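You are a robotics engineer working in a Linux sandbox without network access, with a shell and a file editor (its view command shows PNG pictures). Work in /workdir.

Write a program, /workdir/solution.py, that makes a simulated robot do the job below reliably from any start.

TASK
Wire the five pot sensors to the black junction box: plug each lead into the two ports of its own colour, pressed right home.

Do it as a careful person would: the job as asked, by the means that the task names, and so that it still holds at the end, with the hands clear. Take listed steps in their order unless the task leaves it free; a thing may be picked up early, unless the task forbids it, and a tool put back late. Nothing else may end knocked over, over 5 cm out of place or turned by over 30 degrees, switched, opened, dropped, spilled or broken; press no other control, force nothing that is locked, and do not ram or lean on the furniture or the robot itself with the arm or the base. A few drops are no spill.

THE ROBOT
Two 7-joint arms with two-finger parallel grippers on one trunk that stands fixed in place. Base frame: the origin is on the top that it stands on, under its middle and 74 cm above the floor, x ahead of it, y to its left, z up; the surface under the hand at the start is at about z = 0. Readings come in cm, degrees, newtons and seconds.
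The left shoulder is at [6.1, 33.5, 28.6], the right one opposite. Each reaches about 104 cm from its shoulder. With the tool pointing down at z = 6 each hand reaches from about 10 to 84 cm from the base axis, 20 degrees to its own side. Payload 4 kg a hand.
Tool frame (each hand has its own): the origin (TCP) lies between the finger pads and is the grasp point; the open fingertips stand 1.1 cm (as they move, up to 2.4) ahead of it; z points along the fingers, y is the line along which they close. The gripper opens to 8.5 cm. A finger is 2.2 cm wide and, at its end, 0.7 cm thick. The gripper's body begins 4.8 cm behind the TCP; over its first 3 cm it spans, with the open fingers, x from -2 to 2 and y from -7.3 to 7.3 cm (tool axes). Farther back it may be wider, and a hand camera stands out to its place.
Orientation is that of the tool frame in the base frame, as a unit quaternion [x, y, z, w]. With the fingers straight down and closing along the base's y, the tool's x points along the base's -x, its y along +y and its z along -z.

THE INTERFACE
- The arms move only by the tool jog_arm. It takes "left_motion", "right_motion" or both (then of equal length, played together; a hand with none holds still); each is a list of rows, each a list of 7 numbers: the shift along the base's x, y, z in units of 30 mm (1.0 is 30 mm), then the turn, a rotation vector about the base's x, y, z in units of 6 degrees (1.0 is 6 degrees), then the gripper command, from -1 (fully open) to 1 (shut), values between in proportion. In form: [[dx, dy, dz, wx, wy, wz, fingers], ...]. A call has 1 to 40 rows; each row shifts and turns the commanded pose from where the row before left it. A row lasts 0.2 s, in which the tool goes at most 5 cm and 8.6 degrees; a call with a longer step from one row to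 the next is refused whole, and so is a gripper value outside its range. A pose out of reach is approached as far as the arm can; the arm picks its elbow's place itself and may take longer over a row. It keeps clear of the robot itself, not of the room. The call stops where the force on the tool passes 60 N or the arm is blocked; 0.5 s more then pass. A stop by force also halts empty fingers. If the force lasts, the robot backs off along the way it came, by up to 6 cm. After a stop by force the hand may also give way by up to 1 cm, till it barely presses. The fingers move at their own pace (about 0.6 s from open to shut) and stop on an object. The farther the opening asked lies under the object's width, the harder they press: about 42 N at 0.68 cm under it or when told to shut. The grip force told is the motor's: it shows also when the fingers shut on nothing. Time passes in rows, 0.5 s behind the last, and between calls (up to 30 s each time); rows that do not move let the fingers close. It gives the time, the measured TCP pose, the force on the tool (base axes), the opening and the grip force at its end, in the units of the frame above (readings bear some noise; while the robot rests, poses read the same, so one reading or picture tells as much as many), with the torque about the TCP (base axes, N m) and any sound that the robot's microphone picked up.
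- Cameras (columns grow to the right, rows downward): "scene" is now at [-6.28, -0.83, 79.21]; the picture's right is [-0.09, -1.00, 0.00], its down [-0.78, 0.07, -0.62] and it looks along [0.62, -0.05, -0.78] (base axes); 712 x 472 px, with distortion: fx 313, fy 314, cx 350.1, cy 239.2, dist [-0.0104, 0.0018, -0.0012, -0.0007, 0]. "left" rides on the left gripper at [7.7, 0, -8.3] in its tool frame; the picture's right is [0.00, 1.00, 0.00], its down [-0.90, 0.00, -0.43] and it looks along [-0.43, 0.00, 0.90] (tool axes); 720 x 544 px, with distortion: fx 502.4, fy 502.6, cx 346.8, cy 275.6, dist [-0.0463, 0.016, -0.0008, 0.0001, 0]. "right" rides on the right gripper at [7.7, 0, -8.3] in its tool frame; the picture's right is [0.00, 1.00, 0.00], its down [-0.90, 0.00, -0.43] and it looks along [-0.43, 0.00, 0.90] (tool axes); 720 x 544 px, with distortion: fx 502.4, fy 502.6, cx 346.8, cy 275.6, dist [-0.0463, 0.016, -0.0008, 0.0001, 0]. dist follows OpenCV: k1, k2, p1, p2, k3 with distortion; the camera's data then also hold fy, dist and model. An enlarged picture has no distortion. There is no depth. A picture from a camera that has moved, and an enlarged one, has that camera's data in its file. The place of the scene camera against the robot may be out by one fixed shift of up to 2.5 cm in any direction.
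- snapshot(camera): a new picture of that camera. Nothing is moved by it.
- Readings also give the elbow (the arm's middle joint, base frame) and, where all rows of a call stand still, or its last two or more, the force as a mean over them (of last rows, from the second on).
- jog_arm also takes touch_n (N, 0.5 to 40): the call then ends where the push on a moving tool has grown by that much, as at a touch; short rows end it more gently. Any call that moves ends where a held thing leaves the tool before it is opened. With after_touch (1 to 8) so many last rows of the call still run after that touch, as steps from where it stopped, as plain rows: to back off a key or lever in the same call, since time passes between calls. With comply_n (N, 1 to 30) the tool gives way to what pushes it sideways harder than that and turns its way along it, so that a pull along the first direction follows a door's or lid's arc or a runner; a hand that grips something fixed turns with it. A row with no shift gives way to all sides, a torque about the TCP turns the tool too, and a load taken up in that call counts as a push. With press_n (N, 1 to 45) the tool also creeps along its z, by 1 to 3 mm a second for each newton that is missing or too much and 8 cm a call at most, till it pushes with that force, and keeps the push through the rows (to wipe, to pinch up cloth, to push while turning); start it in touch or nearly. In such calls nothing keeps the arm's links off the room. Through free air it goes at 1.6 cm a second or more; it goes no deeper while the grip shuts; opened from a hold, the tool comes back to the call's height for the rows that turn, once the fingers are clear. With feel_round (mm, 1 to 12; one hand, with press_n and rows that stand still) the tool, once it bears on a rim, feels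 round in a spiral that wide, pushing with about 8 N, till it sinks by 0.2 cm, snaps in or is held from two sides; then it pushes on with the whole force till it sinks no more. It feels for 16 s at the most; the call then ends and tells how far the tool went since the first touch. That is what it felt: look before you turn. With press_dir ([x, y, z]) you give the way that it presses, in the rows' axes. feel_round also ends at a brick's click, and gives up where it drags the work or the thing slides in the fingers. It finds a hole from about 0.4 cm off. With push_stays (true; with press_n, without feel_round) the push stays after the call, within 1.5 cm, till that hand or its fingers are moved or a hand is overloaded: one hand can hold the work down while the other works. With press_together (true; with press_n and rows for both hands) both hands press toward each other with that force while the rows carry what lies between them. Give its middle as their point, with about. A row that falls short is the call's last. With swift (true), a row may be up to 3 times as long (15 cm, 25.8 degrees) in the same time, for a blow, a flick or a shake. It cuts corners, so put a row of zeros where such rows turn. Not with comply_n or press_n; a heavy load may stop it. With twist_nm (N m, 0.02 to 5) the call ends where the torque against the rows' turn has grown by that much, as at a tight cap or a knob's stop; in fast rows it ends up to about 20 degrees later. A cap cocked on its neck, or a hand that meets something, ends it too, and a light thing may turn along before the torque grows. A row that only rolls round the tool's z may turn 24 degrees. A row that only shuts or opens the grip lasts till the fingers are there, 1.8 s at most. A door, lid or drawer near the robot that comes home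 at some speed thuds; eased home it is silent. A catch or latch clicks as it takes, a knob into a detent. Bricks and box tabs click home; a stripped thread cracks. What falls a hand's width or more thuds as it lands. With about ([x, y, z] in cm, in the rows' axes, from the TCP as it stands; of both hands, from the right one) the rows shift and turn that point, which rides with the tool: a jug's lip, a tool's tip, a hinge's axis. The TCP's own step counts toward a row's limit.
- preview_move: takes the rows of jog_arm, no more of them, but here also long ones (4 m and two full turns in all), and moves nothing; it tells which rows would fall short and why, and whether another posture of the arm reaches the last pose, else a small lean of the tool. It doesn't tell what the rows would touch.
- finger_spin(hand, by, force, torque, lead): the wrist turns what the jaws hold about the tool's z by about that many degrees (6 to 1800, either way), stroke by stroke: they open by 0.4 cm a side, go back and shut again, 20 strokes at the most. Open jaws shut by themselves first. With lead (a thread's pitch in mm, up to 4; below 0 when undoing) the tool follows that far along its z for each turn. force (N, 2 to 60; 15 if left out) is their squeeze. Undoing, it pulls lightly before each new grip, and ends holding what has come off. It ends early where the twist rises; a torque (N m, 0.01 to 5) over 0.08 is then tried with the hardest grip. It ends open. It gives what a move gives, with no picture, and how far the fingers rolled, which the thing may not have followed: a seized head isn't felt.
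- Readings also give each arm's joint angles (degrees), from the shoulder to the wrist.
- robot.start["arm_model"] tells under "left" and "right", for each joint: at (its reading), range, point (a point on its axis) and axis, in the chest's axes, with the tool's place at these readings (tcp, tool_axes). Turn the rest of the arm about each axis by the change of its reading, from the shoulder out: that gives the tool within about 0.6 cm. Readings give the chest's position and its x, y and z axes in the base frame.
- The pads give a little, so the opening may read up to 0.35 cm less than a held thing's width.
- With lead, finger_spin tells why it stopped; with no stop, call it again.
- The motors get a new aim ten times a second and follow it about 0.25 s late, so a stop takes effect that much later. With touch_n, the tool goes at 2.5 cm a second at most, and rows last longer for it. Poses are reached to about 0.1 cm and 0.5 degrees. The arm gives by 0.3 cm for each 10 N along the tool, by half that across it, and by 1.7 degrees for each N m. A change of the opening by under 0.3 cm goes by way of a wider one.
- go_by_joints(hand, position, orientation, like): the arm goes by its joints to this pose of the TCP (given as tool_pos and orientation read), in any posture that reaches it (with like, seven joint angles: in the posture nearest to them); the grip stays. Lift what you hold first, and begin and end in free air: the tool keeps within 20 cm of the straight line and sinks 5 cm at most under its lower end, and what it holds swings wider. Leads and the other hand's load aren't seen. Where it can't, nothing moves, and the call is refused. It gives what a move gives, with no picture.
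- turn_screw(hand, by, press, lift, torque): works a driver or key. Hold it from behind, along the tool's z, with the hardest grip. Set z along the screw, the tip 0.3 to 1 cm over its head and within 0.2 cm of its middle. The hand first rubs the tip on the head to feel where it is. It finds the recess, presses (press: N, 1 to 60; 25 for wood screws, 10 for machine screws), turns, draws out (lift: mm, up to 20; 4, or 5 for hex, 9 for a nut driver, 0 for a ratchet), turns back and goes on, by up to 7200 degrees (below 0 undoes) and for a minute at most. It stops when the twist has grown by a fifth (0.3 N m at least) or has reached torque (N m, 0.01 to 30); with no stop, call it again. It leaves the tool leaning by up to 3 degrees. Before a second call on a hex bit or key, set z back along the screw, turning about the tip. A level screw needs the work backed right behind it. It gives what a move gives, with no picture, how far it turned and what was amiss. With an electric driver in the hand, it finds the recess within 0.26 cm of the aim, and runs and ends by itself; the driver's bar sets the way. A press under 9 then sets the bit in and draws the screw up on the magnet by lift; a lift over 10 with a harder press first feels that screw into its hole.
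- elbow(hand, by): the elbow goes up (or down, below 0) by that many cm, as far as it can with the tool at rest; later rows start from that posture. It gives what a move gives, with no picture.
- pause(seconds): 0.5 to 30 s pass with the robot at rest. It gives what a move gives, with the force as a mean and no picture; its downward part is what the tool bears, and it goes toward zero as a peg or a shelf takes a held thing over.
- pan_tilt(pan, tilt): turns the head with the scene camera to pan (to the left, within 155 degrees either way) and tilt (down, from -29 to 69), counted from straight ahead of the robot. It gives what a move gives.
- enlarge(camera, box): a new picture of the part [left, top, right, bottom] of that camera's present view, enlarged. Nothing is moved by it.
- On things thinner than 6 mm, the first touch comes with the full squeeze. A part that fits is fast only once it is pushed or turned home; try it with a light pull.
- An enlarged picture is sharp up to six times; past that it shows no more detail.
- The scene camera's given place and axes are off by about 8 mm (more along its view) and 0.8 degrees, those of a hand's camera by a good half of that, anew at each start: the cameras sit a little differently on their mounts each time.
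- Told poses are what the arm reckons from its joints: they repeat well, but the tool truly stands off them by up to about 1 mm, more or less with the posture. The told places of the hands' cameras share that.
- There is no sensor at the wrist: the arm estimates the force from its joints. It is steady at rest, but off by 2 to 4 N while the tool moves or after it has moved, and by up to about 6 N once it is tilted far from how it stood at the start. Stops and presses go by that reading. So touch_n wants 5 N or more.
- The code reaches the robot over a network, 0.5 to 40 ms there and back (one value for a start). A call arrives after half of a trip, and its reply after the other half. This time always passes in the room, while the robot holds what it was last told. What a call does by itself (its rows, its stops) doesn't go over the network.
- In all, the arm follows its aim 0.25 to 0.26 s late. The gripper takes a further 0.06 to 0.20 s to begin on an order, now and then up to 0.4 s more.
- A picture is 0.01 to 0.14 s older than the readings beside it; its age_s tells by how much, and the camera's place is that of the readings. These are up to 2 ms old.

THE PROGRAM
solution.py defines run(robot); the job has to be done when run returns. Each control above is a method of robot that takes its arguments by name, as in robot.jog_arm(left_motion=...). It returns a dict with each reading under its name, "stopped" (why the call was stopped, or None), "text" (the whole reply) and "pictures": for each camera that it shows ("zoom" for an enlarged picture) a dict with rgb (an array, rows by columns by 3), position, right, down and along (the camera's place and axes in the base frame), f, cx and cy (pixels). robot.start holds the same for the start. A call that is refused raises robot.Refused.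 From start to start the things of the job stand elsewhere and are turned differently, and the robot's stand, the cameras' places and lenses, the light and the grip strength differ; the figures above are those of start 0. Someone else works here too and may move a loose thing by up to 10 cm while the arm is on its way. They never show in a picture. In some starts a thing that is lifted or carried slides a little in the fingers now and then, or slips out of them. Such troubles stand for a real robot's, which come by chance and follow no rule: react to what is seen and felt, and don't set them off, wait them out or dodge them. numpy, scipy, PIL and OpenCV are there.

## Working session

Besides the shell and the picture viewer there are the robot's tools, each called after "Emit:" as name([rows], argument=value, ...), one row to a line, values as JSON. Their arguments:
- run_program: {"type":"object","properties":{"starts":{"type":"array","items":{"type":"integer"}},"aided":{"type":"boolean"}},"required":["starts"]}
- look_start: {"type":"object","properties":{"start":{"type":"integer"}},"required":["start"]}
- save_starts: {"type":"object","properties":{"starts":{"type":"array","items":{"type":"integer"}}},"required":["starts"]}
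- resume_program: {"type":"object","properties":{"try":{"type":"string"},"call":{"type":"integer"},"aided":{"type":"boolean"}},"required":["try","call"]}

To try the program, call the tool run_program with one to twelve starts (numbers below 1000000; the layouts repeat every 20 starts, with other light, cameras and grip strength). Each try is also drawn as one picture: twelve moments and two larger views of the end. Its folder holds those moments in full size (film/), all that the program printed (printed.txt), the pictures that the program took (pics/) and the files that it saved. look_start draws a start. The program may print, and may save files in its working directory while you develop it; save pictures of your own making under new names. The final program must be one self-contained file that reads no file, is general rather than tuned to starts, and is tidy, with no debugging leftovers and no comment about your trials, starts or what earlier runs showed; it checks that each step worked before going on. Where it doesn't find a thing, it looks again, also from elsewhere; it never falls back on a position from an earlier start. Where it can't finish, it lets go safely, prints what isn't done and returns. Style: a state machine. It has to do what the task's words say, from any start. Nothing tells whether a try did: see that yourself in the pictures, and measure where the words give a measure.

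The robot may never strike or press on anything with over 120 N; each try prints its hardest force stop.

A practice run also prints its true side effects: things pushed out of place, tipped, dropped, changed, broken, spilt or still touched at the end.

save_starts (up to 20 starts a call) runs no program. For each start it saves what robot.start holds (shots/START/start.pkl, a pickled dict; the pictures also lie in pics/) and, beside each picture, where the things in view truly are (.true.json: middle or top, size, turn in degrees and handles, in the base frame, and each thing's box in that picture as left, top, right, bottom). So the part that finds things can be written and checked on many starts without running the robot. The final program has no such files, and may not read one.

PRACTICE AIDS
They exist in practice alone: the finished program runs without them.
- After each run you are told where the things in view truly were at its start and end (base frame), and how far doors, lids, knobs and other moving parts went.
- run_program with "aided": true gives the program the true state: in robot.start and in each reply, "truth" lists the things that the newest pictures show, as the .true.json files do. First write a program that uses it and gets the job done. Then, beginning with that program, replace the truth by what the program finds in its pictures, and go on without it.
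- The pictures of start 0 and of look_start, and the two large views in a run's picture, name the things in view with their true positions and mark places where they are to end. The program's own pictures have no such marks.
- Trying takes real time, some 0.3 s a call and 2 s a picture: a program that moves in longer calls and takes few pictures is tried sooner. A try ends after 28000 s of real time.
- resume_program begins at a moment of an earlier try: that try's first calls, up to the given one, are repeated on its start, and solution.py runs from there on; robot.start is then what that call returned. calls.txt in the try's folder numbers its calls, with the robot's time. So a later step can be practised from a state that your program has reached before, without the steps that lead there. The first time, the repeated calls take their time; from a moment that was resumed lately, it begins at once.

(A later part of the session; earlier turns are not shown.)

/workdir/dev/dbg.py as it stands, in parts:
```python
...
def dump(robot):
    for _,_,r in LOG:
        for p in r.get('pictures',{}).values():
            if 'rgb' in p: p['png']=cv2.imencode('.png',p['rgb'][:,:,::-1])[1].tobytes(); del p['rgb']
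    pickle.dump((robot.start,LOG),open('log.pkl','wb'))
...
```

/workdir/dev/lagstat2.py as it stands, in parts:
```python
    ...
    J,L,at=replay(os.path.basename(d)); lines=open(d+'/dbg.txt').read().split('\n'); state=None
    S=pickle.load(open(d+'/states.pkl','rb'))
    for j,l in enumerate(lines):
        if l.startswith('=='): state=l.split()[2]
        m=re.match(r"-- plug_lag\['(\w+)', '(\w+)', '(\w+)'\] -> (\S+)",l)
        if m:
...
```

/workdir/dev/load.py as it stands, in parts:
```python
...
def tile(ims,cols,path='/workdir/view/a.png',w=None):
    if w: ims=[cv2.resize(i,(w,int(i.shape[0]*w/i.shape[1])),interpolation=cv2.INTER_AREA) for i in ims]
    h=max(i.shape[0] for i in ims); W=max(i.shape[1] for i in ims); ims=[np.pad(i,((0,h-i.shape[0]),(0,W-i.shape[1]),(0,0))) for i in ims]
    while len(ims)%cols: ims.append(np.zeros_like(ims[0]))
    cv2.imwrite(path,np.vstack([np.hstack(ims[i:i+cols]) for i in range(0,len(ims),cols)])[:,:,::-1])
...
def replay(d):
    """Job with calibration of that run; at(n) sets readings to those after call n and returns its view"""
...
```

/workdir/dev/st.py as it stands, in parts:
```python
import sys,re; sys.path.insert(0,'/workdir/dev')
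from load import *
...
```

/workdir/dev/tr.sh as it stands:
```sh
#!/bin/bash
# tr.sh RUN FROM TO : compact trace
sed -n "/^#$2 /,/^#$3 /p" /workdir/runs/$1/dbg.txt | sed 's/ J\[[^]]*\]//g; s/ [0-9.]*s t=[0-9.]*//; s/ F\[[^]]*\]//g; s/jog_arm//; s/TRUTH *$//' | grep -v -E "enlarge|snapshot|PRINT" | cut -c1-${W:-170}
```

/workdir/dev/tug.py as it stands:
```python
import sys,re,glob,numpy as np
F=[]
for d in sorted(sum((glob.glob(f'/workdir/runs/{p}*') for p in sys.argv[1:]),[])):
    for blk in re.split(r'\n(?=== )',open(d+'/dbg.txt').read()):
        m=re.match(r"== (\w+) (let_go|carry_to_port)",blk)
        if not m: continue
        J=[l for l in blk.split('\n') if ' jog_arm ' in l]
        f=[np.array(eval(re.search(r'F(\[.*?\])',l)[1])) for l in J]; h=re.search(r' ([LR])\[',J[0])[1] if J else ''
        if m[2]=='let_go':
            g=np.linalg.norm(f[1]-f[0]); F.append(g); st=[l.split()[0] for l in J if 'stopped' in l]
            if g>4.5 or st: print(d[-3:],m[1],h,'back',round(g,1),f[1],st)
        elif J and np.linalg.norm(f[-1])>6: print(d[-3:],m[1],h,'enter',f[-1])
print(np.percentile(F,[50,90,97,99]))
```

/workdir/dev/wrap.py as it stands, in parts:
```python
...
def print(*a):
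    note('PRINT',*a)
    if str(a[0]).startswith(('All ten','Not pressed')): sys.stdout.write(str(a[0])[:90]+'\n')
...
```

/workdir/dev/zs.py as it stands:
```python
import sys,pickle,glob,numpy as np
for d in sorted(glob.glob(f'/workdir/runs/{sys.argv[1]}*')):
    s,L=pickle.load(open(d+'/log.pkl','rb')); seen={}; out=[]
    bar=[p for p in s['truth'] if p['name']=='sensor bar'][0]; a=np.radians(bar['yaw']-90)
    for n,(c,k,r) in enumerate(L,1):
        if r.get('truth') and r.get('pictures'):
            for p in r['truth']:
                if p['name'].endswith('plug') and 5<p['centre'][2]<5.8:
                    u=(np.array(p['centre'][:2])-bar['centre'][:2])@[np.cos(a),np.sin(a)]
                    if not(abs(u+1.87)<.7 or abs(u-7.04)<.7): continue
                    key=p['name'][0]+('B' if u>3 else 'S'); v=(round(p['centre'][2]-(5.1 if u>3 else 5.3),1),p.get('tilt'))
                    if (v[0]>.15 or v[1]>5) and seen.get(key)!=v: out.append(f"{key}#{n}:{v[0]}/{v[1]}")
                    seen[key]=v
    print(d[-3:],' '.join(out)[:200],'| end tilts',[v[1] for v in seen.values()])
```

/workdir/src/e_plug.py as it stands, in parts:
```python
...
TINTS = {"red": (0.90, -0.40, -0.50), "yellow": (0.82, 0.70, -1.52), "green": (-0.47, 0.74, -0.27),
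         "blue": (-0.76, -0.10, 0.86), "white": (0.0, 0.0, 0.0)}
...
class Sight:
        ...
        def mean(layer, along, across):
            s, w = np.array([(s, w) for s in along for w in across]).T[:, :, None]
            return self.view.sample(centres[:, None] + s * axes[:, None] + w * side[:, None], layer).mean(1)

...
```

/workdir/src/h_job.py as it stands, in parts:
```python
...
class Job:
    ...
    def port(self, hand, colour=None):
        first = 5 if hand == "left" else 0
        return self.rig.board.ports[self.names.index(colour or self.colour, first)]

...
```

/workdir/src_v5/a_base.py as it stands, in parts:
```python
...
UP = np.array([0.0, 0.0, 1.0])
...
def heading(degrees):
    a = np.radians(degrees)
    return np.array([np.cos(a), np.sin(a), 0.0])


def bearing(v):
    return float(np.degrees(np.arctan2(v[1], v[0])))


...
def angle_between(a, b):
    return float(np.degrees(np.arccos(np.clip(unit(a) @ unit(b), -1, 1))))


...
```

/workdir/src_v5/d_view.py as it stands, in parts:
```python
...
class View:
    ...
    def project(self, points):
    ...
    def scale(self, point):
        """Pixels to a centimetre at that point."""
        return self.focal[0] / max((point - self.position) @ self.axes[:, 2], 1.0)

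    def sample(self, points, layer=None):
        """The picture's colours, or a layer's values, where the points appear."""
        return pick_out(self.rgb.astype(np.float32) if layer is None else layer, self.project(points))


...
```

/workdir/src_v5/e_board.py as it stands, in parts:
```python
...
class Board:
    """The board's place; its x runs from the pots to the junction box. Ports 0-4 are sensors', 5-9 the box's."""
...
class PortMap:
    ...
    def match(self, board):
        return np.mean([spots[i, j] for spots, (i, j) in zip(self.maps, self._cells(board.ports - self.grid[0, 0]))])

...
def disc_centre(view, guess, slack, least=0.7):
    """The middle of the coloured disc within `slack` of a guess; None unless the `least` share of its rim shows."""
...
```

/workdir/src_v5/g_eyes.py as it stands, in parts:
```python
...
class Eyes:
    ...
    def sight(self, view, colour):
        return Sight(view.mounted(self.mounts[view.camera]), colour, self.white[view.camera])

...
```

View /workdir/view/a.png

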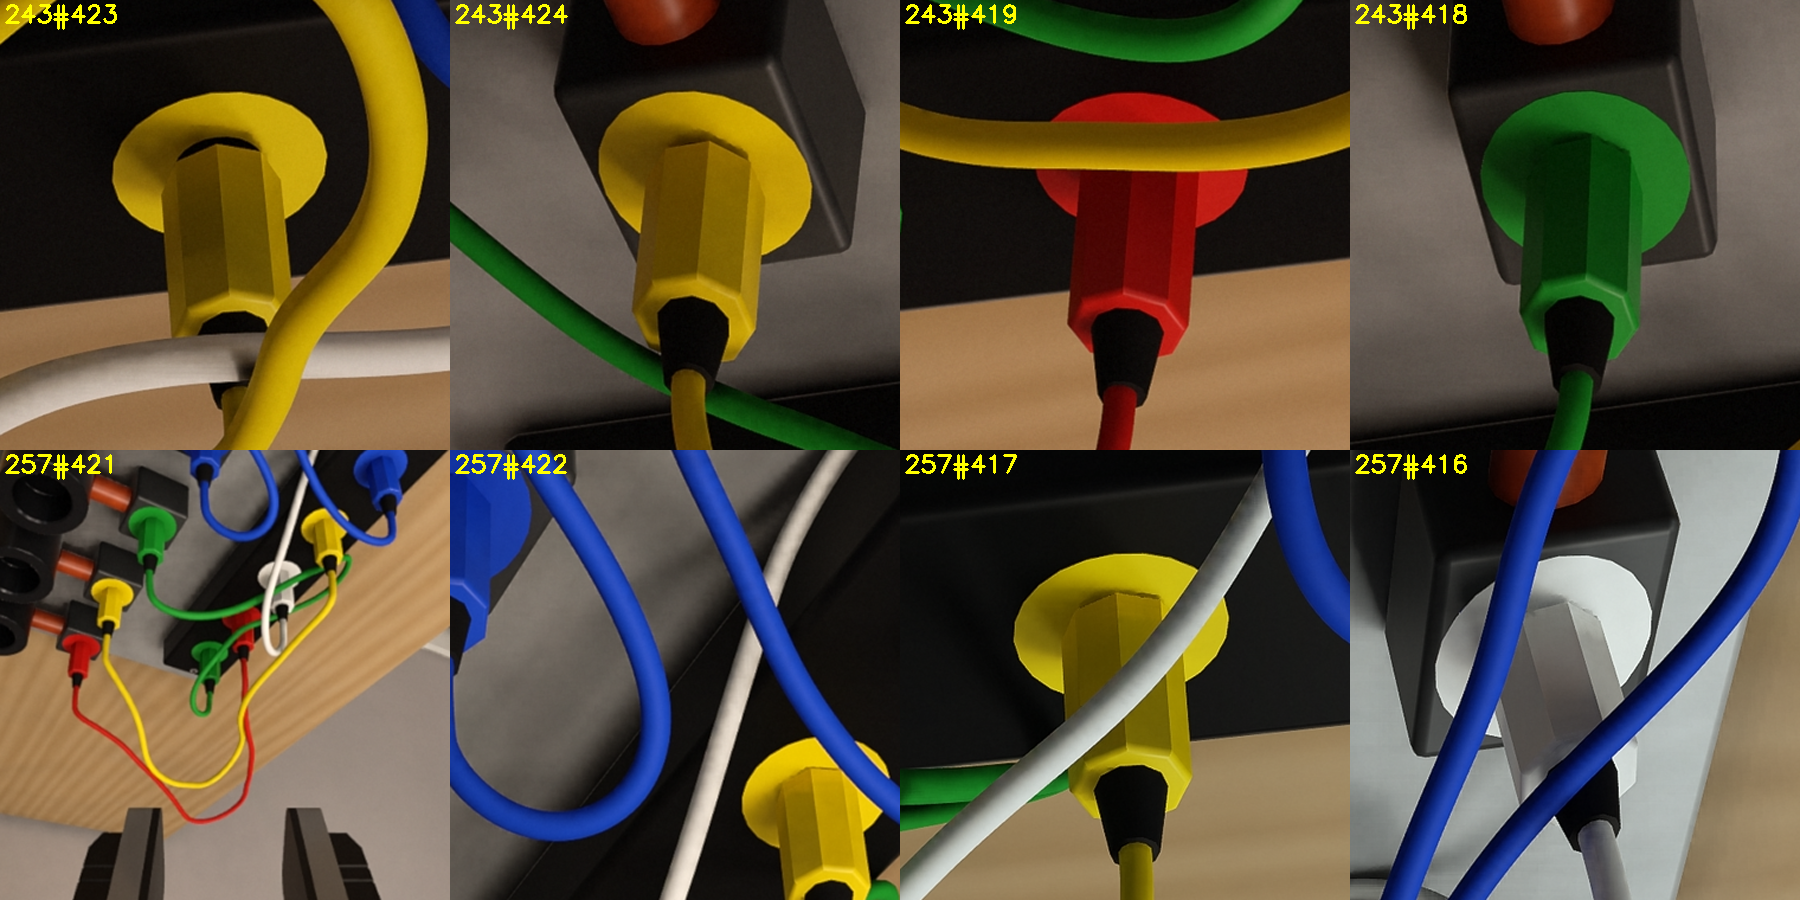

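```bash
cd /workdir
cat > dev/footstat.py <<'E'
import sys,re; sys.path.insert(0,'/workdir/dev')
from load import *
rows=[]
for d in sorted(glob.glob('/workdir/runs/02[69]_start*')):
    J,L,at=replay(os.path.basename(d)); lines=open(d+'/dbg.txt').read().split('\n'); state=None
    S=pickle.load(open(d+'/states.pkl','rb'))
    for j,l in enumerate(lines):
        if l.startswith('=='): state=l.split()[2]
        m=re.match(r"-- plug_lag\['(\w+)', '(\w+)', '(\w+)'\] -> (\S+)",l)
        if m:
            n=int(lines[j-1].split()[0][1:]); v=at(n)
            blob=[b for k,_,b in S if k<n][-1]; J.rig.board=Board(*pickle.loads(blob)['rig']['board'][1:])
            eye,hand,col=m.groups()[:3]; s=J.eyes.sight(v,col); port=disc_centre(s.view,J.port(hand,col),0.6,least=0.45)
            if port is None: continue
            az=bearing(s.view.position-port); e=90-angle_between(s.view.position-port,UP)
            radii=np.arange(-0.1,1.2,0.02); pts=port+radii[:,None,None]*np.array([heading(az+a) for a in range(-30,31,10)])
            c=s.view.project(port).astype(int); k=int(1.6*s.view.scale(port)); crop=np.pad(v.rgb,((k,k),(k,k),(0,0)))[c[1]:c[1]+2*k,c[0]:c[0]+2*k]
            rows.append(dict(run=d[-3:],n=n,state=state,col=col,hand=hand,e=e,lag=m[4],br=s.view.sample(pts,s.rgb).max(-1),co=s.view.sample(pts,s.coloured),crop=cv2.resize(crop,(150,150),interpolation=cv2.INTER_AREA)))
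pickle.dump(rows,open('/tmp/foot.pkl','wb'))
E
time python dev/footstat.py; cat > dev/foot2.py <<'E'
import sys; sys.path.insert(0,'/workdir/dev')
from load import *
R=pickle.load(open('/tmp/foot.pkl','rb')); radii=np.arange(-0.1,1.2,0.02)
for r in R:
    b=r['br']; band=(radii>0.15)&(radii<0.62)
    ref=np.minimum(np.median(b[radii<0.1],0),np.median(b[radii>0.85],0))
    r['dark']=float(np.sort(b[band].min(0)/ref)[2]); r['cover']=float(r['co'][(radii>0.3)&(radii<0.9)].mean())
for st in('let_go','inspect'):
    for c in TINTS:
        x=[r for r in R if r['state']==st and r['col']==c]; print(st,c,len(x),'e',np.percentile([r['e'] for r in x],[0,100]).round(),np.percentile([r['dark'] for r in x],[0,3,10,50]),np.percentile([r['cover'] for r in x],[0,10,25,50]))
R.sort(key=lambda r:r['dark'])
def lab(r):
    im=np.ascontiguousarray(r['crop']); cv2.putText(im,f"{r['run']}#{r['n']} {r['dark']:.2f}",(2,12),0,.42,(255,255,255),1); cv2.putText(im,f"c{r['cover']:.2f} e{r['e']:.0f} {r['lag']}",(2,146),0,.42,(255,255,255),1); return im
tile([lab(r) for r in R[:48]],12)
E
python dev/foot2.py
```

```text
let_go red 44 e [26. 46.] [0.26 0.4  0.49 0.88] [0.   0.22 0.33 1.  ]
let_go yellow 44 e [25. 34.] [0.2  0.81 0.83 0.95] [0.5  0.99 1.   1.  ]
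let_go green 44 e [30. 35.] [0.46 0.49 0.57 0.75] [1. 1. 1. 1.]
let_go blue 44 e [25. 35.] [0.29 0.57 0.62 0.82] [0.21 1.   1.   1.  ]
let_go white 46 e [26. 35.] [0.52 0.64 0.72 0.92] [0.14 0.3  0.64 0.86]
inspect red 61 e [39. 46.] [0.39 0.5  0.75 0.96] [0. 1. 1. 1.]
inspect yellow 58 e [41. 50.] [0.03 0.41 0.85 1.02] [0.43 0.8  1.   1.  ]
inspect green 65 e [36. 53.] [0.35 0.54 0.65 0.88] [0.   0.25 1.   1.  ]
inspect blue 57 e [41. 53.] [0.4  0.42 0.61 0.99] [0.13 1.   1.   1.  ]
inspect white 64 e [41. 51.] [0.49 0.64 0.76 1.  ] [0.16 0.39 0.47 0.72]
real	1m33.112s
user	1m29.790s
sys	0m1.628s
```

View /workdir/view/a.png

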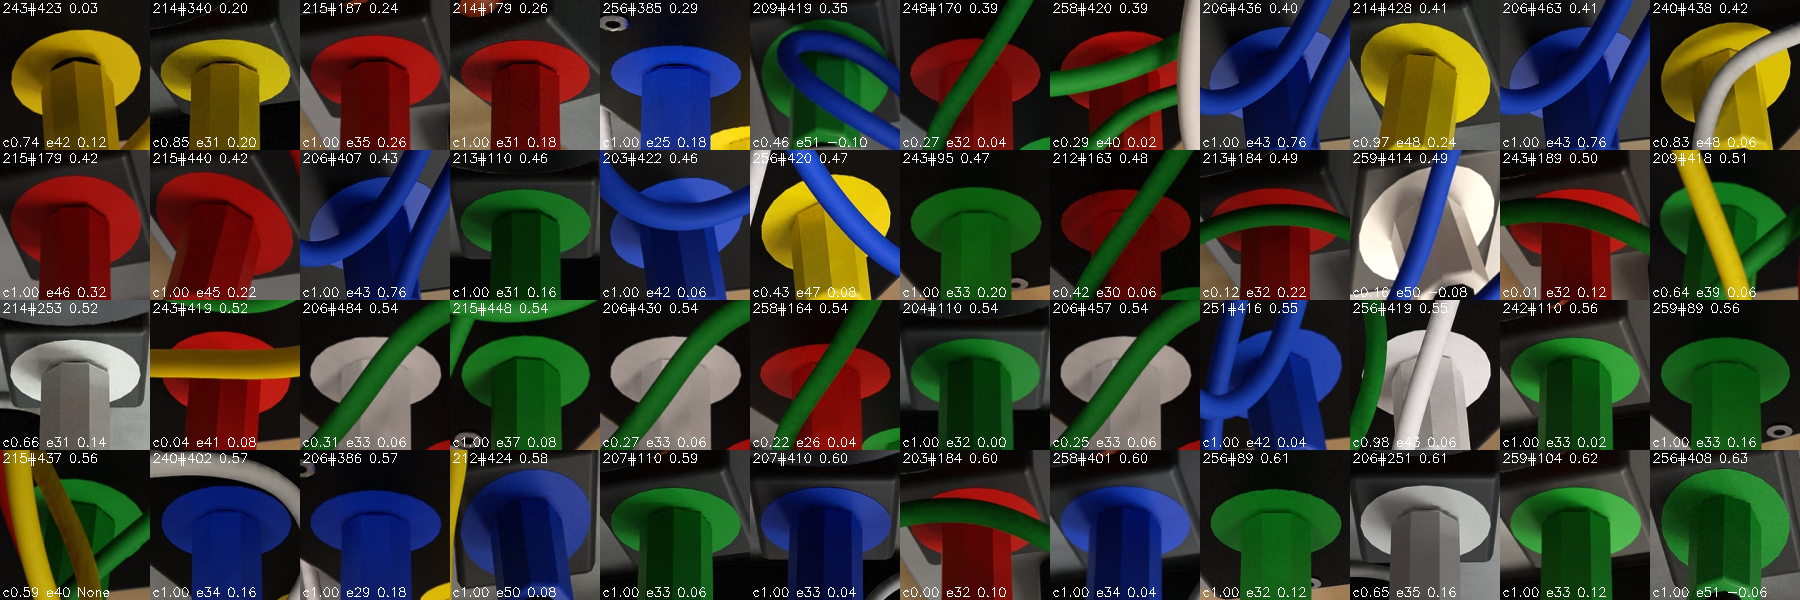

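```bash
cd /workdir && wc -l src/*.py && cat build.sh && cat src/h_job.py
```

```text
   74 src/a_base.py
   83 src/b_kin.py
   85 src/c_rig.py
   75 src/d_view.py
   84 src/e_board.py
  237 src/e_plug.py
  156 src/f_plan.py
   91 src/g_eyes.py
  811 src/h_job.py
 1696 total
#!/bin/bash
cd /workdir
if [ "$1" = final ]; then cat src/*.py > solution.py; else cat src/*.py dev/dbg.py dev/wrap.py > solution.py; [ -n "$1" ] && sed -i "s/^LIMIT=None/LIMIT=$1/" solution.py; fi
mkdir -p /tmp/smoke; cd /tmp/smoke; python -c "import runpy;runpy.run_path('/workdir/solution.py')['run']" && python /workdir/dev/names.py


# --------------------------------------------------------------------------- the job

GRIP_TILT = 35.0
SLANT_GRIP = Plug(np.array([0.62, 0.0, 1.88]), heading(90 - GRIP_TILT)[[0, 2, 1]])
PICK_OPENING, TAKE_OPENING, RELEASE_OPENING = 2.8, 4.0, 2.6
KEEP_AZIMUTH = {"left": -100.0, "right": 0.0}
HANG_AZIMUTH = {"left": -140.0, "right": -10.0}
SPAN, CARRY, HOVER = 31.0, 48.0, 4.0
ROW = {"left": "junction box", "right": "sensor"}
PRESS = {"press_n": 24, "press_dir": [0, 0, -1]}
HOME, FLUSH, PROUD, LANDED, CROWDED = 0.8, 0.89, 0.32, 0.35, 0.3
PULL, PATIENCE = 8, 7


def is_slanted(grip):
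    return angle_between(grip.axis, SLANT_GRIP.axis) < 20


def pose_for(grip, plug, azimuth):
    """The tool's pose, heading about `azimuth`, in which a plug held by that grip lies where `plug` is."""
    R = slant(azimuth, GRIP_TILT)
    R = turned_onto(R @ grip.axis, plug.axis) @ R
    return plug.centre - R @ grip.centre, R


def backed(pose, distance):
    return pose[0] - distance * pose[1][:, 2], pose[1]


def raised(pose, height):
    return pose[0] + height * UP, pose[1]


def straightened(R):
    """The nearest tool axes with the fingers straight down."""
    return turned_onto(R[:, 2], -UP) @ R


def upright(tip):
    return Plug(tip + PIN_END * UP, -UP)


def cable_toward(grip, azimuth):
    """Tool axes with the fingers straight down in which the held plug's cable leaves toward that azimuth."""
    return slant(azimuth if grip.axis[0] > 0 else azimuth + 180, 0)


def hanging_pose(grip, spot, toward):
    """The pose from which a lead's free plug just touches the spot, with the cable leaving `toward` an azimuth."""
    rise = np.degrees(np.arcsin(grip.axis[2]))
    out, height = np.interp(rise, (0, 55), (7.7, 4.4)), np.interp(rise, (-20, 0, 55), (40.5, 39.7, 36.1))
    return spot - out * heading(toward) + height * UP, cable_toward(grip, toward)


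def standing_grasp(plug, azimuth):
    """The pose in which the fingers take a plug that points down. They follow its lean only so far: they
    square it up as they shut, the camera must stay off the table, and the gripper off a hanging cable."""
    forward, sideways = (np.degrees(np.arcsin(plug.axis @ heading(azimuth + a))) for a in (0, 90))
    back, ahead, aside = (np.interp(plug.tip[2], (LANDED, 3), limits) for limits in ((12, 4), (10, 25), (10, 30)))
    R = turn(heading(azimuth) * np.radians(np.clip(sideways, -aside, aside)))
    R = R @ slant(azimuth, GRIP_TILT + np.clip(forward, -back, ahead))
    return plug.centre - R @ SLANT_GRIP.centre, R


def resting_pose(grip, spot, axes):
    """The pose with these axes in which a held plug lies just over the table, its pin at the spot."""
    plug = grip.carried((np.zeros(3), axes))
    return np.r_[(spot - PIN_END * plug.axis - plug.centre)[:2], max(2.7, 0.3 - plug.tip[2])], axes


def watch_pose(spot, azimuth):
    """The pose from which a hand looks at the spot where it is to take a standing plug."""
    return spot - 9 * heading(azimuth) + 13 * UP, slant(azimuth, 30)


def flat_grasp(plug, azimuth, pitch, roll):
    """The pose in which the fingers take a lying plug from above, their tips just off the table."""
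    R = slant(azimuth, pitch)
    R = turn(heading(azimuth) * np.radians(roll)) @ R
    lowest = np.abs(R[2]) @ [1.1, PICK_OPENING / 2 + 0.7, 2.4]
    return plug.centre + R[:, 2] * (lowest + (0.05 if pitch or roll else 0.25) - plug.centre[2]) / R[2, 2], R


class Job:
    """The state machine. The left hand serves the junction box and the right hand the sensors. A plug can
    only be pushed in from a slanted grip, which a hand takes while the other hand stands it on its pin."""

    def __init__(self, robot):
        self.rig = Planner(robot)
        self.eyes = Eyes(self.rig)
        self.names, self.stands = None, {}
        self.colour, self.azimuth = None, None
        self.held = {hand: None for hand in HANDS}
        self.seated, self.proud = set(), set()
        self.seen = {}
        self.missed, self.teases = [], 0
        self.troubles, self.failures = Counter(), Counter()
        self.inspections = 0

    def run(self):
        state = self.survey
        while state:
            try:
                state = state()
            except (Trouble, self.rig.robot.Refused) as trouble:
                print(f"{self.colour or 'board'}, {state.__name__}: {trouble}")
                self.troubles[self.colour] += 1
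                self.failures[state] += 1
                if state == self.finish:
                    break
                state = self.recover if self.troubles[self.colour] < 2 * PATIENCE else self.finish
        self.report()

    def report(self):
        missing = [f"the {colour} lead's {ROW[hand]} plug" for colour in TINTS for hand in HANDS
                   if (colour, hand) not in self.seated - self.proud]
        print("Not pressed home: " + ", ".join(missing) if missing else "All ten plugs are pressed home.")

    # ---- what is where

    def port(self, hand, colour=None):
        first = 5 if hand == "left" else 0
        return self.rig.board.ports[self.names.index(colour or self.colour, first)]

    def port_azimuth(self, hand, port):
        """The box hand leans along its row over the empty ports, and out beyond the board as far as it can.
        The sensor hand leans back over the pots, and a little to the side where its wrist would else be too straight."""
        rig, yaw = self.rig, self.rig.board.yaw

        def cost(azimuth):
            poses = (pose_for(SLANT_GRIP, upright(port + offset), azimuth) for offset in (0, self.gate(hand, azimuth)))
            return max(rig.posture(hand, pose, None, (0,))[0] for pose in poses)

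        first, step = (max(yaw - 120, -118), 10) if hand == "left" else (yaw, -15)
        return first + step * min(range(4), key=lambda k: 0.75 * k + cost(first + step * k))

    def gate(self, hand, azimuth):
        """From a port to the place, low and outside the board, by which the hand comes and goes: it then pushes
        the arches of earlier leads ahead of it, where from above it would come down into their loops."""
        return 10 * unit(SIDE[hand] * heading(self.rig.board.yaw) - heading(azimuth)) + 3.5 * UP

    def on_table(self, point):
        return self.rig.board.distance(point) > 0 and 12 < point[0] < 85 and self.rig.walls["right"] < point[1] < self.rig.walls["left"]

    def holds_plug(self, hand):
        return self.rig.grip[hand] == 1 and 1.15 < self.rig.width(hand) < 1.65

    def holders(self):
        return [hand for hand in HANDS if self.held[hand]]

    def ends(self):
        return {(self.colour, hand) for hand in HANDS}

    def anchor(self, hand):
        """Where the other end of the lead in this hand is held or plugged in; None if it is free."""
        other = OTHER[hand]
        if self.held[other]:
            return self.rig.pose(other)[0]
        return self.port(other) + 3 * UP if (self.colour, other) in self.seated else None

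    def note_plugs(self, view, colours):
        for colour in colours:
            plugs = self.eyes.sight(view, colour).lying(self.on_table)
            if len(plugs) > len(self.seen.get(colour, [])):
                self.seen[colour] = plugs

    def overviews(self, hand):
        """Poses from which the hand's camera covers its side of the table, and then the middle."""
        middle = self.rig.board.origin[1]
        y = middle + 41 * SIDE[hand]
        aims = ((57, y, -22), (40, y, -15), (28, middle / 2 + 10 * SIDE[hand], -5), (60, middle + 14 * SIDE[hand], -25))
        return [self.eyes.aimed(hand, slant(180, tilt), np.array([x, y, 0]), 44) for x, y, tilt in aims]

    def choose_stand(self, taker):
        """A spot before the board where the taker can get at a standing plug, and the azimuth it comes from.
        The spots lie well to the left, which keeps the right elbow off the wall."""
        giver, rig, options = OTHER[taker], self.rig, []
        ys, azimuths = ((6, 2, -2), (-105, -120, -90)) if taker == "left" else ((16, 20, 12, 8), (40, 50, 30))
        for (i, x), (j, y), (k, azimuth) in product(enumerate((31, 28, 34)), enumerate(ys), enumerate(azimuths)):
            spot = np.array([x, y, 0.0])
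            cost = 0.8 * (i + k) + 1.5 * j + 2 * max(8 - rig.board.distance(spot), 0)
            if cost < min([option[0] for option in options], default=np.inf):
                cost += rig.posture(taker, watch_pose(spot, azimuth))[0] / 2
                taking, q = rig.posture(taker, pose_for(SLANT_GRIP, upright(spot), azimuth))
                if q is not None and cost < np.inf:
                    hang = raised(hanging_pose(Plug(UP, -heading(0)), spot, azimuth + 180), 4)
                    options.append((cost + taking + rig.posture(giver, hang, rig.balls(taker, q))[0], spot, azimuth))
        if not options:
            raise Trouble("no room before the board")
        return min(options, key=lambda option: option[0])[1:]

    def park(self, hand):
        """Take an empty hand out of the other arm's way."""
        place = [40.0, min(48, self.rig.walls["left"] - 17), 30] if hand == "left" else [36.0, -24, 30]
        self.rig.travel(hand, (np.array(place), slant(KEEP_AZIMUTH[hand], 0)), swivels=(20,) if hand == "left" else SWIVELS)

    # ---- states

    def survey(self):
        rig, eyes = self.rig, self.eyes
        rig.board, match = PortMap(eyes.snapshot("scene")).best()
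        rig.walls = {hand: SIDE[hand] * max(SIDE[hand] * rig.board.origin[1] + 58, 43) for hand in HANDS}
        rig.set_both_fingers(TAKE_OPENING)
        rig.travel("right", (np.array([36.0, -24, 28]), slant(-60, 0)))
        if match < 0.3:
            rig.travel("left", (np.array([36.0, 34, 28]), slant(60, 0)))
            raise Trouble("the board does not show")
        eyes.discs.clear()
        wide = []
        for hand in HANDS:
            self.study_board(hand)
            first, second = self.overviews(hand)[:2]
            rig.travel(hand, first)
            wide.append(eyes.snapshot(hand))
            rig.glide({hand: [second]})
            wide.append(eyes.snapshot(hand))
            edge, clearness = table_edge(wide[-1], SIDE[hand])
            if clearness > 0.15:
                rig.walls[hand] = edge + SIDE[hand]
        names = eyes.name_ports()
        for view in wide:
            self.note_plugs(view, TINTS)
        self.stands = {hand: self.choose_stand(hand) for hand in HANDS}
        self.names = names
        return self.next_lead

    def study_board(self, hand):
        """Find the board exactly, and with it how the hand's camera sits, from far and from near."""
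        rig, eyes = self.rig, self.eyes
        middle = rig.board.ports.mean(0)
        outward = bearing(middle - rig.arm[hand].points[1]) + 180
        views = []
        for tilt, roll in ((30, 70), (15, 0), (30, -70))[::SIDE[hand]]:
            axes = slant(outward, -tilt) @ turn(UP * np.radians(roll))
            rig.travel(hand, eyes.aimed(hand, axes, middle, 35 + 2 * self.troubles[None]))
            views.append(eyes.snapshot(hand))
        maps = [PortMap(view) for view in views]
        rig.board, match = max((ports.best() for ports in maps), key=lambda found: found[1])
        if match < 0.3:
            raise Trouble(f"the board does not show to the {hand} hand")
        for view, ports in zip(views, maps):
            eyes.note_discs(view, ports.best(rig.board)[0])
        rig.board = eyes.calibrate(hand, rig.board)
        port = rig.board.ports[6 if hand == "left" else 2]
        near = pose_for(SLANT_GRIP, upright(port), self.port_azimuth(hand, port))
        rig.travel(hand, backed(near, 15))
        eyes.note_discs(eyes.snapshot(hand), rig.board)
        rig.glide({hand: [backed(near, 3)]})
        eyes.note_discs(eyes.snapshot(hand), rig.board)
        rig.glide({hand: [backed(near, 15)]})
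        rig.board = eyes.calibrate(hand, rig.board)

    def next_lead(self):
        """The box's ports are filled from right to left, so that the box hand has no plug in its way."""
        self.missed, self.teases = [], 0
        self.failures.clear()
        for self.colour in self.names[5:]:
            if self.troubles[self.colour] < PATIENCE and not self.ends() <= self.seated - self.proud:
                return self.decide
        self.colour = None
        return self.inspect if self.inspections < 3 else self.finish

    def decide(self):
        holders, seated = self.holders(), self.ends() & self.seated
        if self.troubles[self.colour] >= PATIENCE or max(self.failures.values(), default=0) >= 2 and holders:
            return self.set_down if holders else self.next_lead
        if not holders:
            if len(seated) == 2 and not seated & self.proud:
                return self.next_lead
            return self.regrip if seated else self.pick_up
        if len(holders) + len(seated) == 1:
            return self.hand_over
        if not all(is_slanted(self.held[hand]) for hand in holders):
            return self.lay_down
        return self.carry_to_port

    def search(self):
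        rig = self.rig
        self.seen.pop(self.colour, None)
        for hand in HANDS:
            self.park(OTHER[hand])
            for pose in self.overviews(hand):
                if rig.posture(hand, pose, rig.other_balls(hand))[1] is not None:
                    rig.travel(hand, pose)
                    self.note_plugs(self.eyes.snapshot(hand), [self.colour])
                if self.seen.get(self.colour):
                    return self.pick_up
        raise Trouble("the lead is not to be seen")

    def best_grasp(self, hand, plugs, sight=None):
        """The plug that is easiest to take, and the pose for it. One whose cable runs under another lead
        would lift that with it."""
        rig, best = self.rig, (np.inf, None, None)
        for plug in plugs:
            base = 3 * self.misses(plug) + 0.05 * np.linalg.norm(plug.centre - rig.pose(hand)[0])
            if sight:
                base += 12 * min(sight.clutter(plug), CROWDED + sight.crowding(plug, (1.5, 3.6), (0.6, 1.5)) / 2)
                base += 0.4 * max(20 - sight.free_length(plug), 0)
            for flip, pitch, roll in product((0, 180), (0, 14, -14), (0, 9, -9)):
                cost = base + 0.012 * flip + 0.25 * abs(pitch) + 0.5 * abs(roll)
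                if cost < best[0]:
                    pose = flat_grasp(plug, bearing(plug.axis) + flip, pitch, roll)
                    cost += rig.posture(hand, pose, swivels=(0, 15 * -SIDE[hand]))[0]
< truncated lines 321-524 >
...down, 7), (down[0] + [0, 4 * SIDE[hand], 14], down[1])]})
        return self.decide

    def port_pose(self, hand, offset):
        """The pose that has the tip of the hand's plug at that offset from its port."""
        return pose_for(self.held[hand] or SLANT_GRIP, upright(self.port(hand) + offset), self.azimuth)

    def gate_pose(self, hand):
        return self.port_pose(hand, self.gate(hand, self.azimuth))

    def lookout(self, hand):
        """The pose, clear of the arches, from which the hand looks at the board and goes down to its gate."""
        board = self.rig.board
        if hand == "right":
            return raised(self.gate_pose(hand), 11)
        return board.origin + board.axes @ [9, 19, 31], slant(max(board.yaw - 90, -100), 20)

    def following(self, pose, offset):
        """Goals for both hands: the left at that pose, the right with the lead's other plug a span away."""
        return {"left": pose, "right": self.rig.facing("right", pose[0] + (SPAN - 2) * unit(offset), 15)}

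    def tip_height(self, hand):
        return (self.held[hand].carried(self.rig.pose(hand)).tip - self.port(hand))[2]

    def carry_to_port(self):
        rig = self.rig
        hand, both = self.holders()[0], all(self.held.values())
        self.azimuth = self.port_azimuth(hand, self.port(hand))
        here, lookout = rig.pose(hand), self.lookout(hand)
        if both:
            p, R = blend(here, lookout, 0.3)
            rig.swing(hand, self.following((np.r_[p[:2], lookout[0][2]], R), (-3, -9, 1)), self.following(lookout, (-7, -7, 1)))
        else:
            rig.travel(hand, lookout, anchor=self.anchor(hand))
        self.check_grip(hand)
        rig.clutter = ARCH_HEIGHT
        if self.track_board(self.eyes.snapshot(hand)):
            return self.carry_to_port
        gate, over = self.gate_pose(hand), self.port_pose(hand, 2 * UP)
        if both:
            rig.swing(hand, self.following(gate, (-8, -5, 4)), self.following(over, (-8, -4.5, 3.5)), speed=14)
        else:
            rig.glide({hand: [gate, over]}, speed=14)
        return self.push_in

    def track_board(self, view):
        """Follow the board if it has been moved; returns whether it had."""
        layers = {colour: self.eyes.sight(view, colour).coloured for colour in TINTS}
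        ports = PortMap(view, [layers[name] for name in self.names])
        board, match = ports.best()
        moved = match > 0.12 and ports.match(self.rig.board) < 0.5 * match
        if moved:
            self.rig.board = board
            self.stands = {hand: self.choose_stand(hand) for hand in HANDS}
        return moved

    def line_up(self, hand):
        """Correct the port's place by its disc, and the grip if the plug has slid in the fingers."""
        board, grip = self.rig.board, self.held[hand]
        view = self.eyes.close_up(hand, self.port(hand) + 3 * UP, 5.5)
        lag = self.eyes.sight(view, self.colour).lag(grip.carried(self.rig.pose(hand)))
        if lag is not None and abs(lag) > 0.45:
            self.held[hand] = Plug(grip.centre - lag * grip.axis, grip.axis)
        centre = disc_centre(view, self.port(hand), 0.8)
        if centre is not None:
            self.rig.board = Board(*(board.origin + centre - self.port(hand))[:2], board.yaw)

    def sweep_port(self, hand, aim, start):
        """Touch down beside the hole and circle it, to push any cable off; returns the height of the touch."""
        rig = self.rig
        beside = aim + 0.95 * heading(start)
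        rig.glide({hand: [self.port_pose(hand, beside + 0.8 * UP)]}, speed=5)
        rig.move({hand: [self.port_pose(hand, beside - 0.6 * UP)]}, speed=1.2, touch_n=6)
        level = self.tip_height(hand)
        over = aim + (level + 0.08) * UP
        circle = [self.port_pose(hand, over + 1.2 * heading(start + angle)) for angle in range(0, 391, 30)]
        rig.move({hand: circle + [self.port_pose(hand, over)]}, speed=3, touch_n=12)
        rig.glide({hand: [self.port_pose(hand, over + 0.05 * UP)]}, speed=3)
        return level

    def rock(self, hand, degrees):
        """Lean the plug about its pin while pressing."""
        p, R = self.rig.pose(hand)
        pivot = self.held[hand].carried((p, R)).tip + 0.4 * UP
        lean = turn(heading(self.azimuth + 90) * np.radians(degrees))
        self.rig.move({hand: [(pivot + lean @ (p - pivot), lean @ R)]}, spin=8, **PRESS)

    def square_up(self, hand):
        """A plug that has turned in the fingers jams half way. Its pin is in the hole, which tells how far it
        has turned: lean the hand by as much."""
        pose, ahead = self.rig.pose(hand), heading(self.azimuth)
        plug = self.held[hand].carried(pose)
        shift = (self.port(hand) - plug.tip) * [1, 1, 0]
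        sine = plug.axis @ ahead + shift @ ahead / PIN_END
        lean = np.clip(np.degrees(np.arcsin(np.clip(sine, -1, 1))), -16, 20)
        axis = turn(heading(self.azimuth + 90) * np.radians(-lean)) @ -UP
        self.held[hand] = Plug(plug.tip + shift - PIN_END * axis, axis).seen_from(pose)
        self.rock(hand, lean)

    def push_in(self):
        rig = self.rig
        hand = self.holders()[0]
        for ahead, side in ((0, 90), (0, -90), (0.7, 90), (-0.7, -90)):
            self.line_up(hand)
            level = self.sweep_port(hand, ahead * heading(self.azimuth), self.azimuth + side)
            depth = lambda: level - self.tip_height(hand)
            self.check_grip(hand)
            rig.stay(hand, 3, feel_round=5, **PRESS)
            if 0.25 < depth() < FLUSH:
                self.square_up(hand)
            for lean in (-7, 14, -7):
                if 0.25 < depth() < FLUSH:
                    self.rock(hand, lean)
            if depth() >= HOME:
                return self.let_go
            rig.glide({hand: [raised(rig.pose(hand), 2 - self.tip_height(hand))]}, speed=4)
        raise Trouble(f"the plug does not go into the {ROW[hand]} port")

    def plug_lag(self, eye, hand, colour):
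        """How far the plug stands off its port, as that camera sees it: infinite if the port's black socket
        shows bare, None if they are hidden."""
        port = self.port(hand, colour)
        sight = self.eyes.sight(self.eyes.close_up(eye, port + 2 * UP, 4), colour)
        port = disc_centre(sight.view, port, 0.6, least=0.45)
        if port is None:
            return None
        socket, disc = (np.median(sight.view.sample(port + r * ring(24)).max(-1)) for r in (0.48, 0.95))
        inner, outer = (sight.view.sample(port + r * ring(24), sight.coloured).mean() for r in (0.48, 0.95))
        if socket < 0.45 * disc and inner < 0.5 and outer > 0.8:
            return np.inf
        if colour == "white":
            sight.coloured = 1 - sight.black
        return sight.lag(Plug(port + BODY_END * UP, -UP))

    def note_lag(self, end, lag):
        if lag == np.inf:
            self.seated.discard(end)
        elif lag is not None and lag > PROUD:
            self.proud.add(end)

    def let_go(self):
        rig = self.rig
        hand = self.holders()[0]
        self.check_grip(hand)
        self.held[hand] = None
        self.seated.add((self.colour, hand))
        self.failures.clear()
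        rig.set_fingers(hand, RELEASE_OPENING)
        home = rig.pose(hand)
        rig.glide({hand: [backed(home, 5)]}, speed=10)
        self.note_lag((self.colour, hand), self.plug_lag(hand, hand, self.colour))
        self.withdraw(hand)
        if (self.colour, hand) not in self.seated:
            raise Trouble(f"the plug has not stayed in the {ROW[hand]} port")
        if hand == "left":
            self.park(hand)
        return self.decide

    def withdraw(self, hand):
        """Leave the board by the gate. A pull tells that a loop of cable has caught on the hand: then go back
        and try over the board, with the fingers straight down so that the loop slides off. A held plug would
        lock such a loop between the fingers, so it is put down first."""
        rig, (p, R) = self.rig, self.rig.pose(hand)
        gate = np.r_[self.gate_pose(hand)[0][:2], p[2]], R
        ways = [[gate, blend(gate, self.lookout(hand), 1 if hand == "right" else 0.7)]]
        across = ((p - rig.board.origin) @ rig.board.axes)[1]
        for place in ([2.6, across / 2], [2.6 - 7 * SIDE[hand], across], [2.6, across - 9], [2.6, across + 9]):
            top = rig.board.origin + rig.board.axes @ [*place, 27]
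            tops = (blend((top, straightened(R)), (top, R), s) for s in (0, 0.25, 0.5, 0.75))
            ways += [[(np.r_[top[:2], p[2] + 4], axes), (top, axes)] for top, axes in tops
                     if rig.posture(hand, (top, axes), None, (0,))[0] < 3][:1]
        for way in ways[:bool(self.held[hand])] + ways:
            if not rig.move({hand: way}, speed=3, spin=10, touch_n=PULL):
                return
            rig.glide({hand: [(p, R)]}, speed=8)
            if self.held[hand]:
                rig.move({hand: [self.port_pose(hand, 2 * heading(rig.board.yaw + 180) + 0.3 * UP)]}, speed=2.5, touch_n=PULL)
                self.held[hand] = None
                rig.set_fingers(hand, RELEASE_OPENING)
                rig.glide({hand: [(p, R)]}, speed=8)
        raise Trouble(f"a lead has caught on the {hand} hand")

    def regrip(self):
        """Take hold of a plug in its port: to press it home if it stands proud or leans, or to draw it out if
        the other plug is loose, since the lead then has to go through the hands anew."""
        rig = self.rig
        end = min(self.ends() & self.proud or self.ends() & self.seated)
        hand = end[1]
        self.troubles[self.colour] += 1
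        self.azimuth = self.port_azimuth(hand, self.port(hand))
        self.park(OTHER[hand])
        rig.set_fingers(hand, PICK_OPENING)
        rig.travel(hand, self.lookout(hand))
        if self.track_board(self.eyes.snapshot(hand)):
            return self.regrip
        rig.glide({hand: [self.gate_pose(hand), backed(self.port_pose(hand, -UP), 5)]}, speed=14)
        lag = self.plug_lag(hand, hand, self.colour)
        self.proud.discard(end)
        if lag == np.inf or lag is not None and lag < PROUD and self.ends() <= self.seated:
            self.note_lag(end, lag)
            self.withdraw(hand)
            return self.decide
        depth = (PIN_END - BODY_END - np.clip(lag or 0, 0, 1)) * UP
        rig.glide({hand: [self.port_pose(hand, -depth)]}, speed=6)
        rig.set_fingers(hand, 0)
        if rig.width(hand) < 0.8:
            self.note_lag(end, np.inf)
            rig.set_fingers(hand, PICK_OPENING)
            rig.glide({hand: [backed(rig.pose(hand), 5)]}, speed=10)
            self.withdraw(hand)
            return self.decide
        self.take(hand, upright(self.port(hand) - depth))
        if self.ends() <= self.seated:
            height = self.tip_height(hand)
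            for lean in (0, 5, -10, 5):
                self.rock(hand, lean)
            if lag is not None and height - self.tip_height(hand) < 0.12:
                self.rock(hand, -min(20 * lag, 9))
            return self.let_go
        self.seated.discard(end)
        rig.glide({hand: [self.port_pose(hand, 2 * UP)]}, speed=3)
        rig.glide({hand: [backed(rig.pose(hand), 4)]})
        self.withdraw(hand)
        return self.recover

    def recover(self):
        """Take stock of what the hands still hold, and bring them to where the next step can begin."""
        rig = self.rig
        rig.call("pause", seconds=1)
        for hand in HANDS:
            if not (self.held[hand] and self.holds_plug(hand)):
                self.held[hand] = None
                rig.set_fingers(hand, PICK_OPENING)
            pose = rig.pose(hand)
            if pose[0][2] < 15:
                clear = backed(raised(pose, 2 if self.held[hand] else 0), 6)
                rig.move({hand: [raised(pose, 2 if self.held[hand] else 0), clear,
                                 raised(clear, max(17 - clear[0][2], 0))]}, speed=10)
        if not self.names:
            return self.survey if self.troubles[None] < 3 else self.finish
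        if not self.colour:
            return self.next_lead
        holders = self.holders()
        if len(holders) == 1:
            self.park(OTHER[holders[0]])
            if self.anchor(holders[0]) is None and rig.pose(holders[0])[0][2] < CARRY - 3:
                self.lift(holders[0])
        return self.decide

    def lift(self, hand):
        """Raise a lead on the hand's own side till its free end hangs clear."""
        p, R = self.rig.pose(hand)
        R = straightened(R)
        self.rig.glide({hand: [(np.array([min(p[0], 45), p[1], CARRY - 3]), R), (np.array([33, 28 * SIDE[hand], CARRY]), R)]},
                       speed=12)

    def set_down(self):
        """Lay what the hands hold on the table before the board."""
        rig = self.rig
        self.failures.clear()
        holders, downs = self.holders(), {}
        across = SPAN / 2 if len(holders) == 2 else 6
        for hand in holders:
            R = slant(KEEP_AZIMUTH[hand], 0) if is_slanted(self.held[hand]) else rig.pose(hand)[1]
            downs[hand] = resting_pose(self.held[hand], rig.board.origin + rig.board.axes @ [-17, across * SIDE[hand], 0], R)
        above = {hand: raised(down, np.clip(rig.pose(hand)[0][2], 16, 26)) for hand, down in downs.items()}
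        if len(holders) == 2:
            rig.swing("left", above, speed=12)
        rig.glide({hand: [above[hand], raised(down, 2)] for hand, down in downs.items()}, speed=12)
        rig.move({hand: [down] for hand, down in downs.items()}, speed=4)
        self.held = {hand: None for hand in HANDS}
        rig.set_both_fingers(TAKE_OPENING)
        rig.glide({hand: [raised(down, 16)] for hand, down in downs.items()})
        return self.decide

    def inspect(self):
        """Look at every plug once more, since later leads may have tugged at it."""
        rig = self.rig
        self.inspections += 1
        lags = {end: [] for end in self.seated}
        doubtful = lambda: sorted(end for end in lags if min(lags[end], default=np.inf) > PROUD)
        for eye, swing in (("right", -10), ("left", -60)):
            if doubtful():
                self.park(OTHER[eye])
                middle = upright(rig.board.ports.mean(0))
                rig.travel(eye, backed(pose_for(SLANT_GRIP, middle, rig.board.yaw + swing), 25))
                self.track_board(self.eyes.snapshot(eye))
            for colour, hand in doubtful():
                lag = self.plug_lag(eye, hand, colour)
                lags[colour, hand] += [] if lag is None else [lag]
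        for end in doubtful():
            self.note_lag(end, min(lags[end], default=None))
        return self.next_lead if any(lags[end] for end in doubtful()) else self.finish

    def finish(self):
        if self.holders():
            self.set_down()
        for hand in HANDS:
            self.park(hand)


def run(robot):
    Job(robot).run()
```

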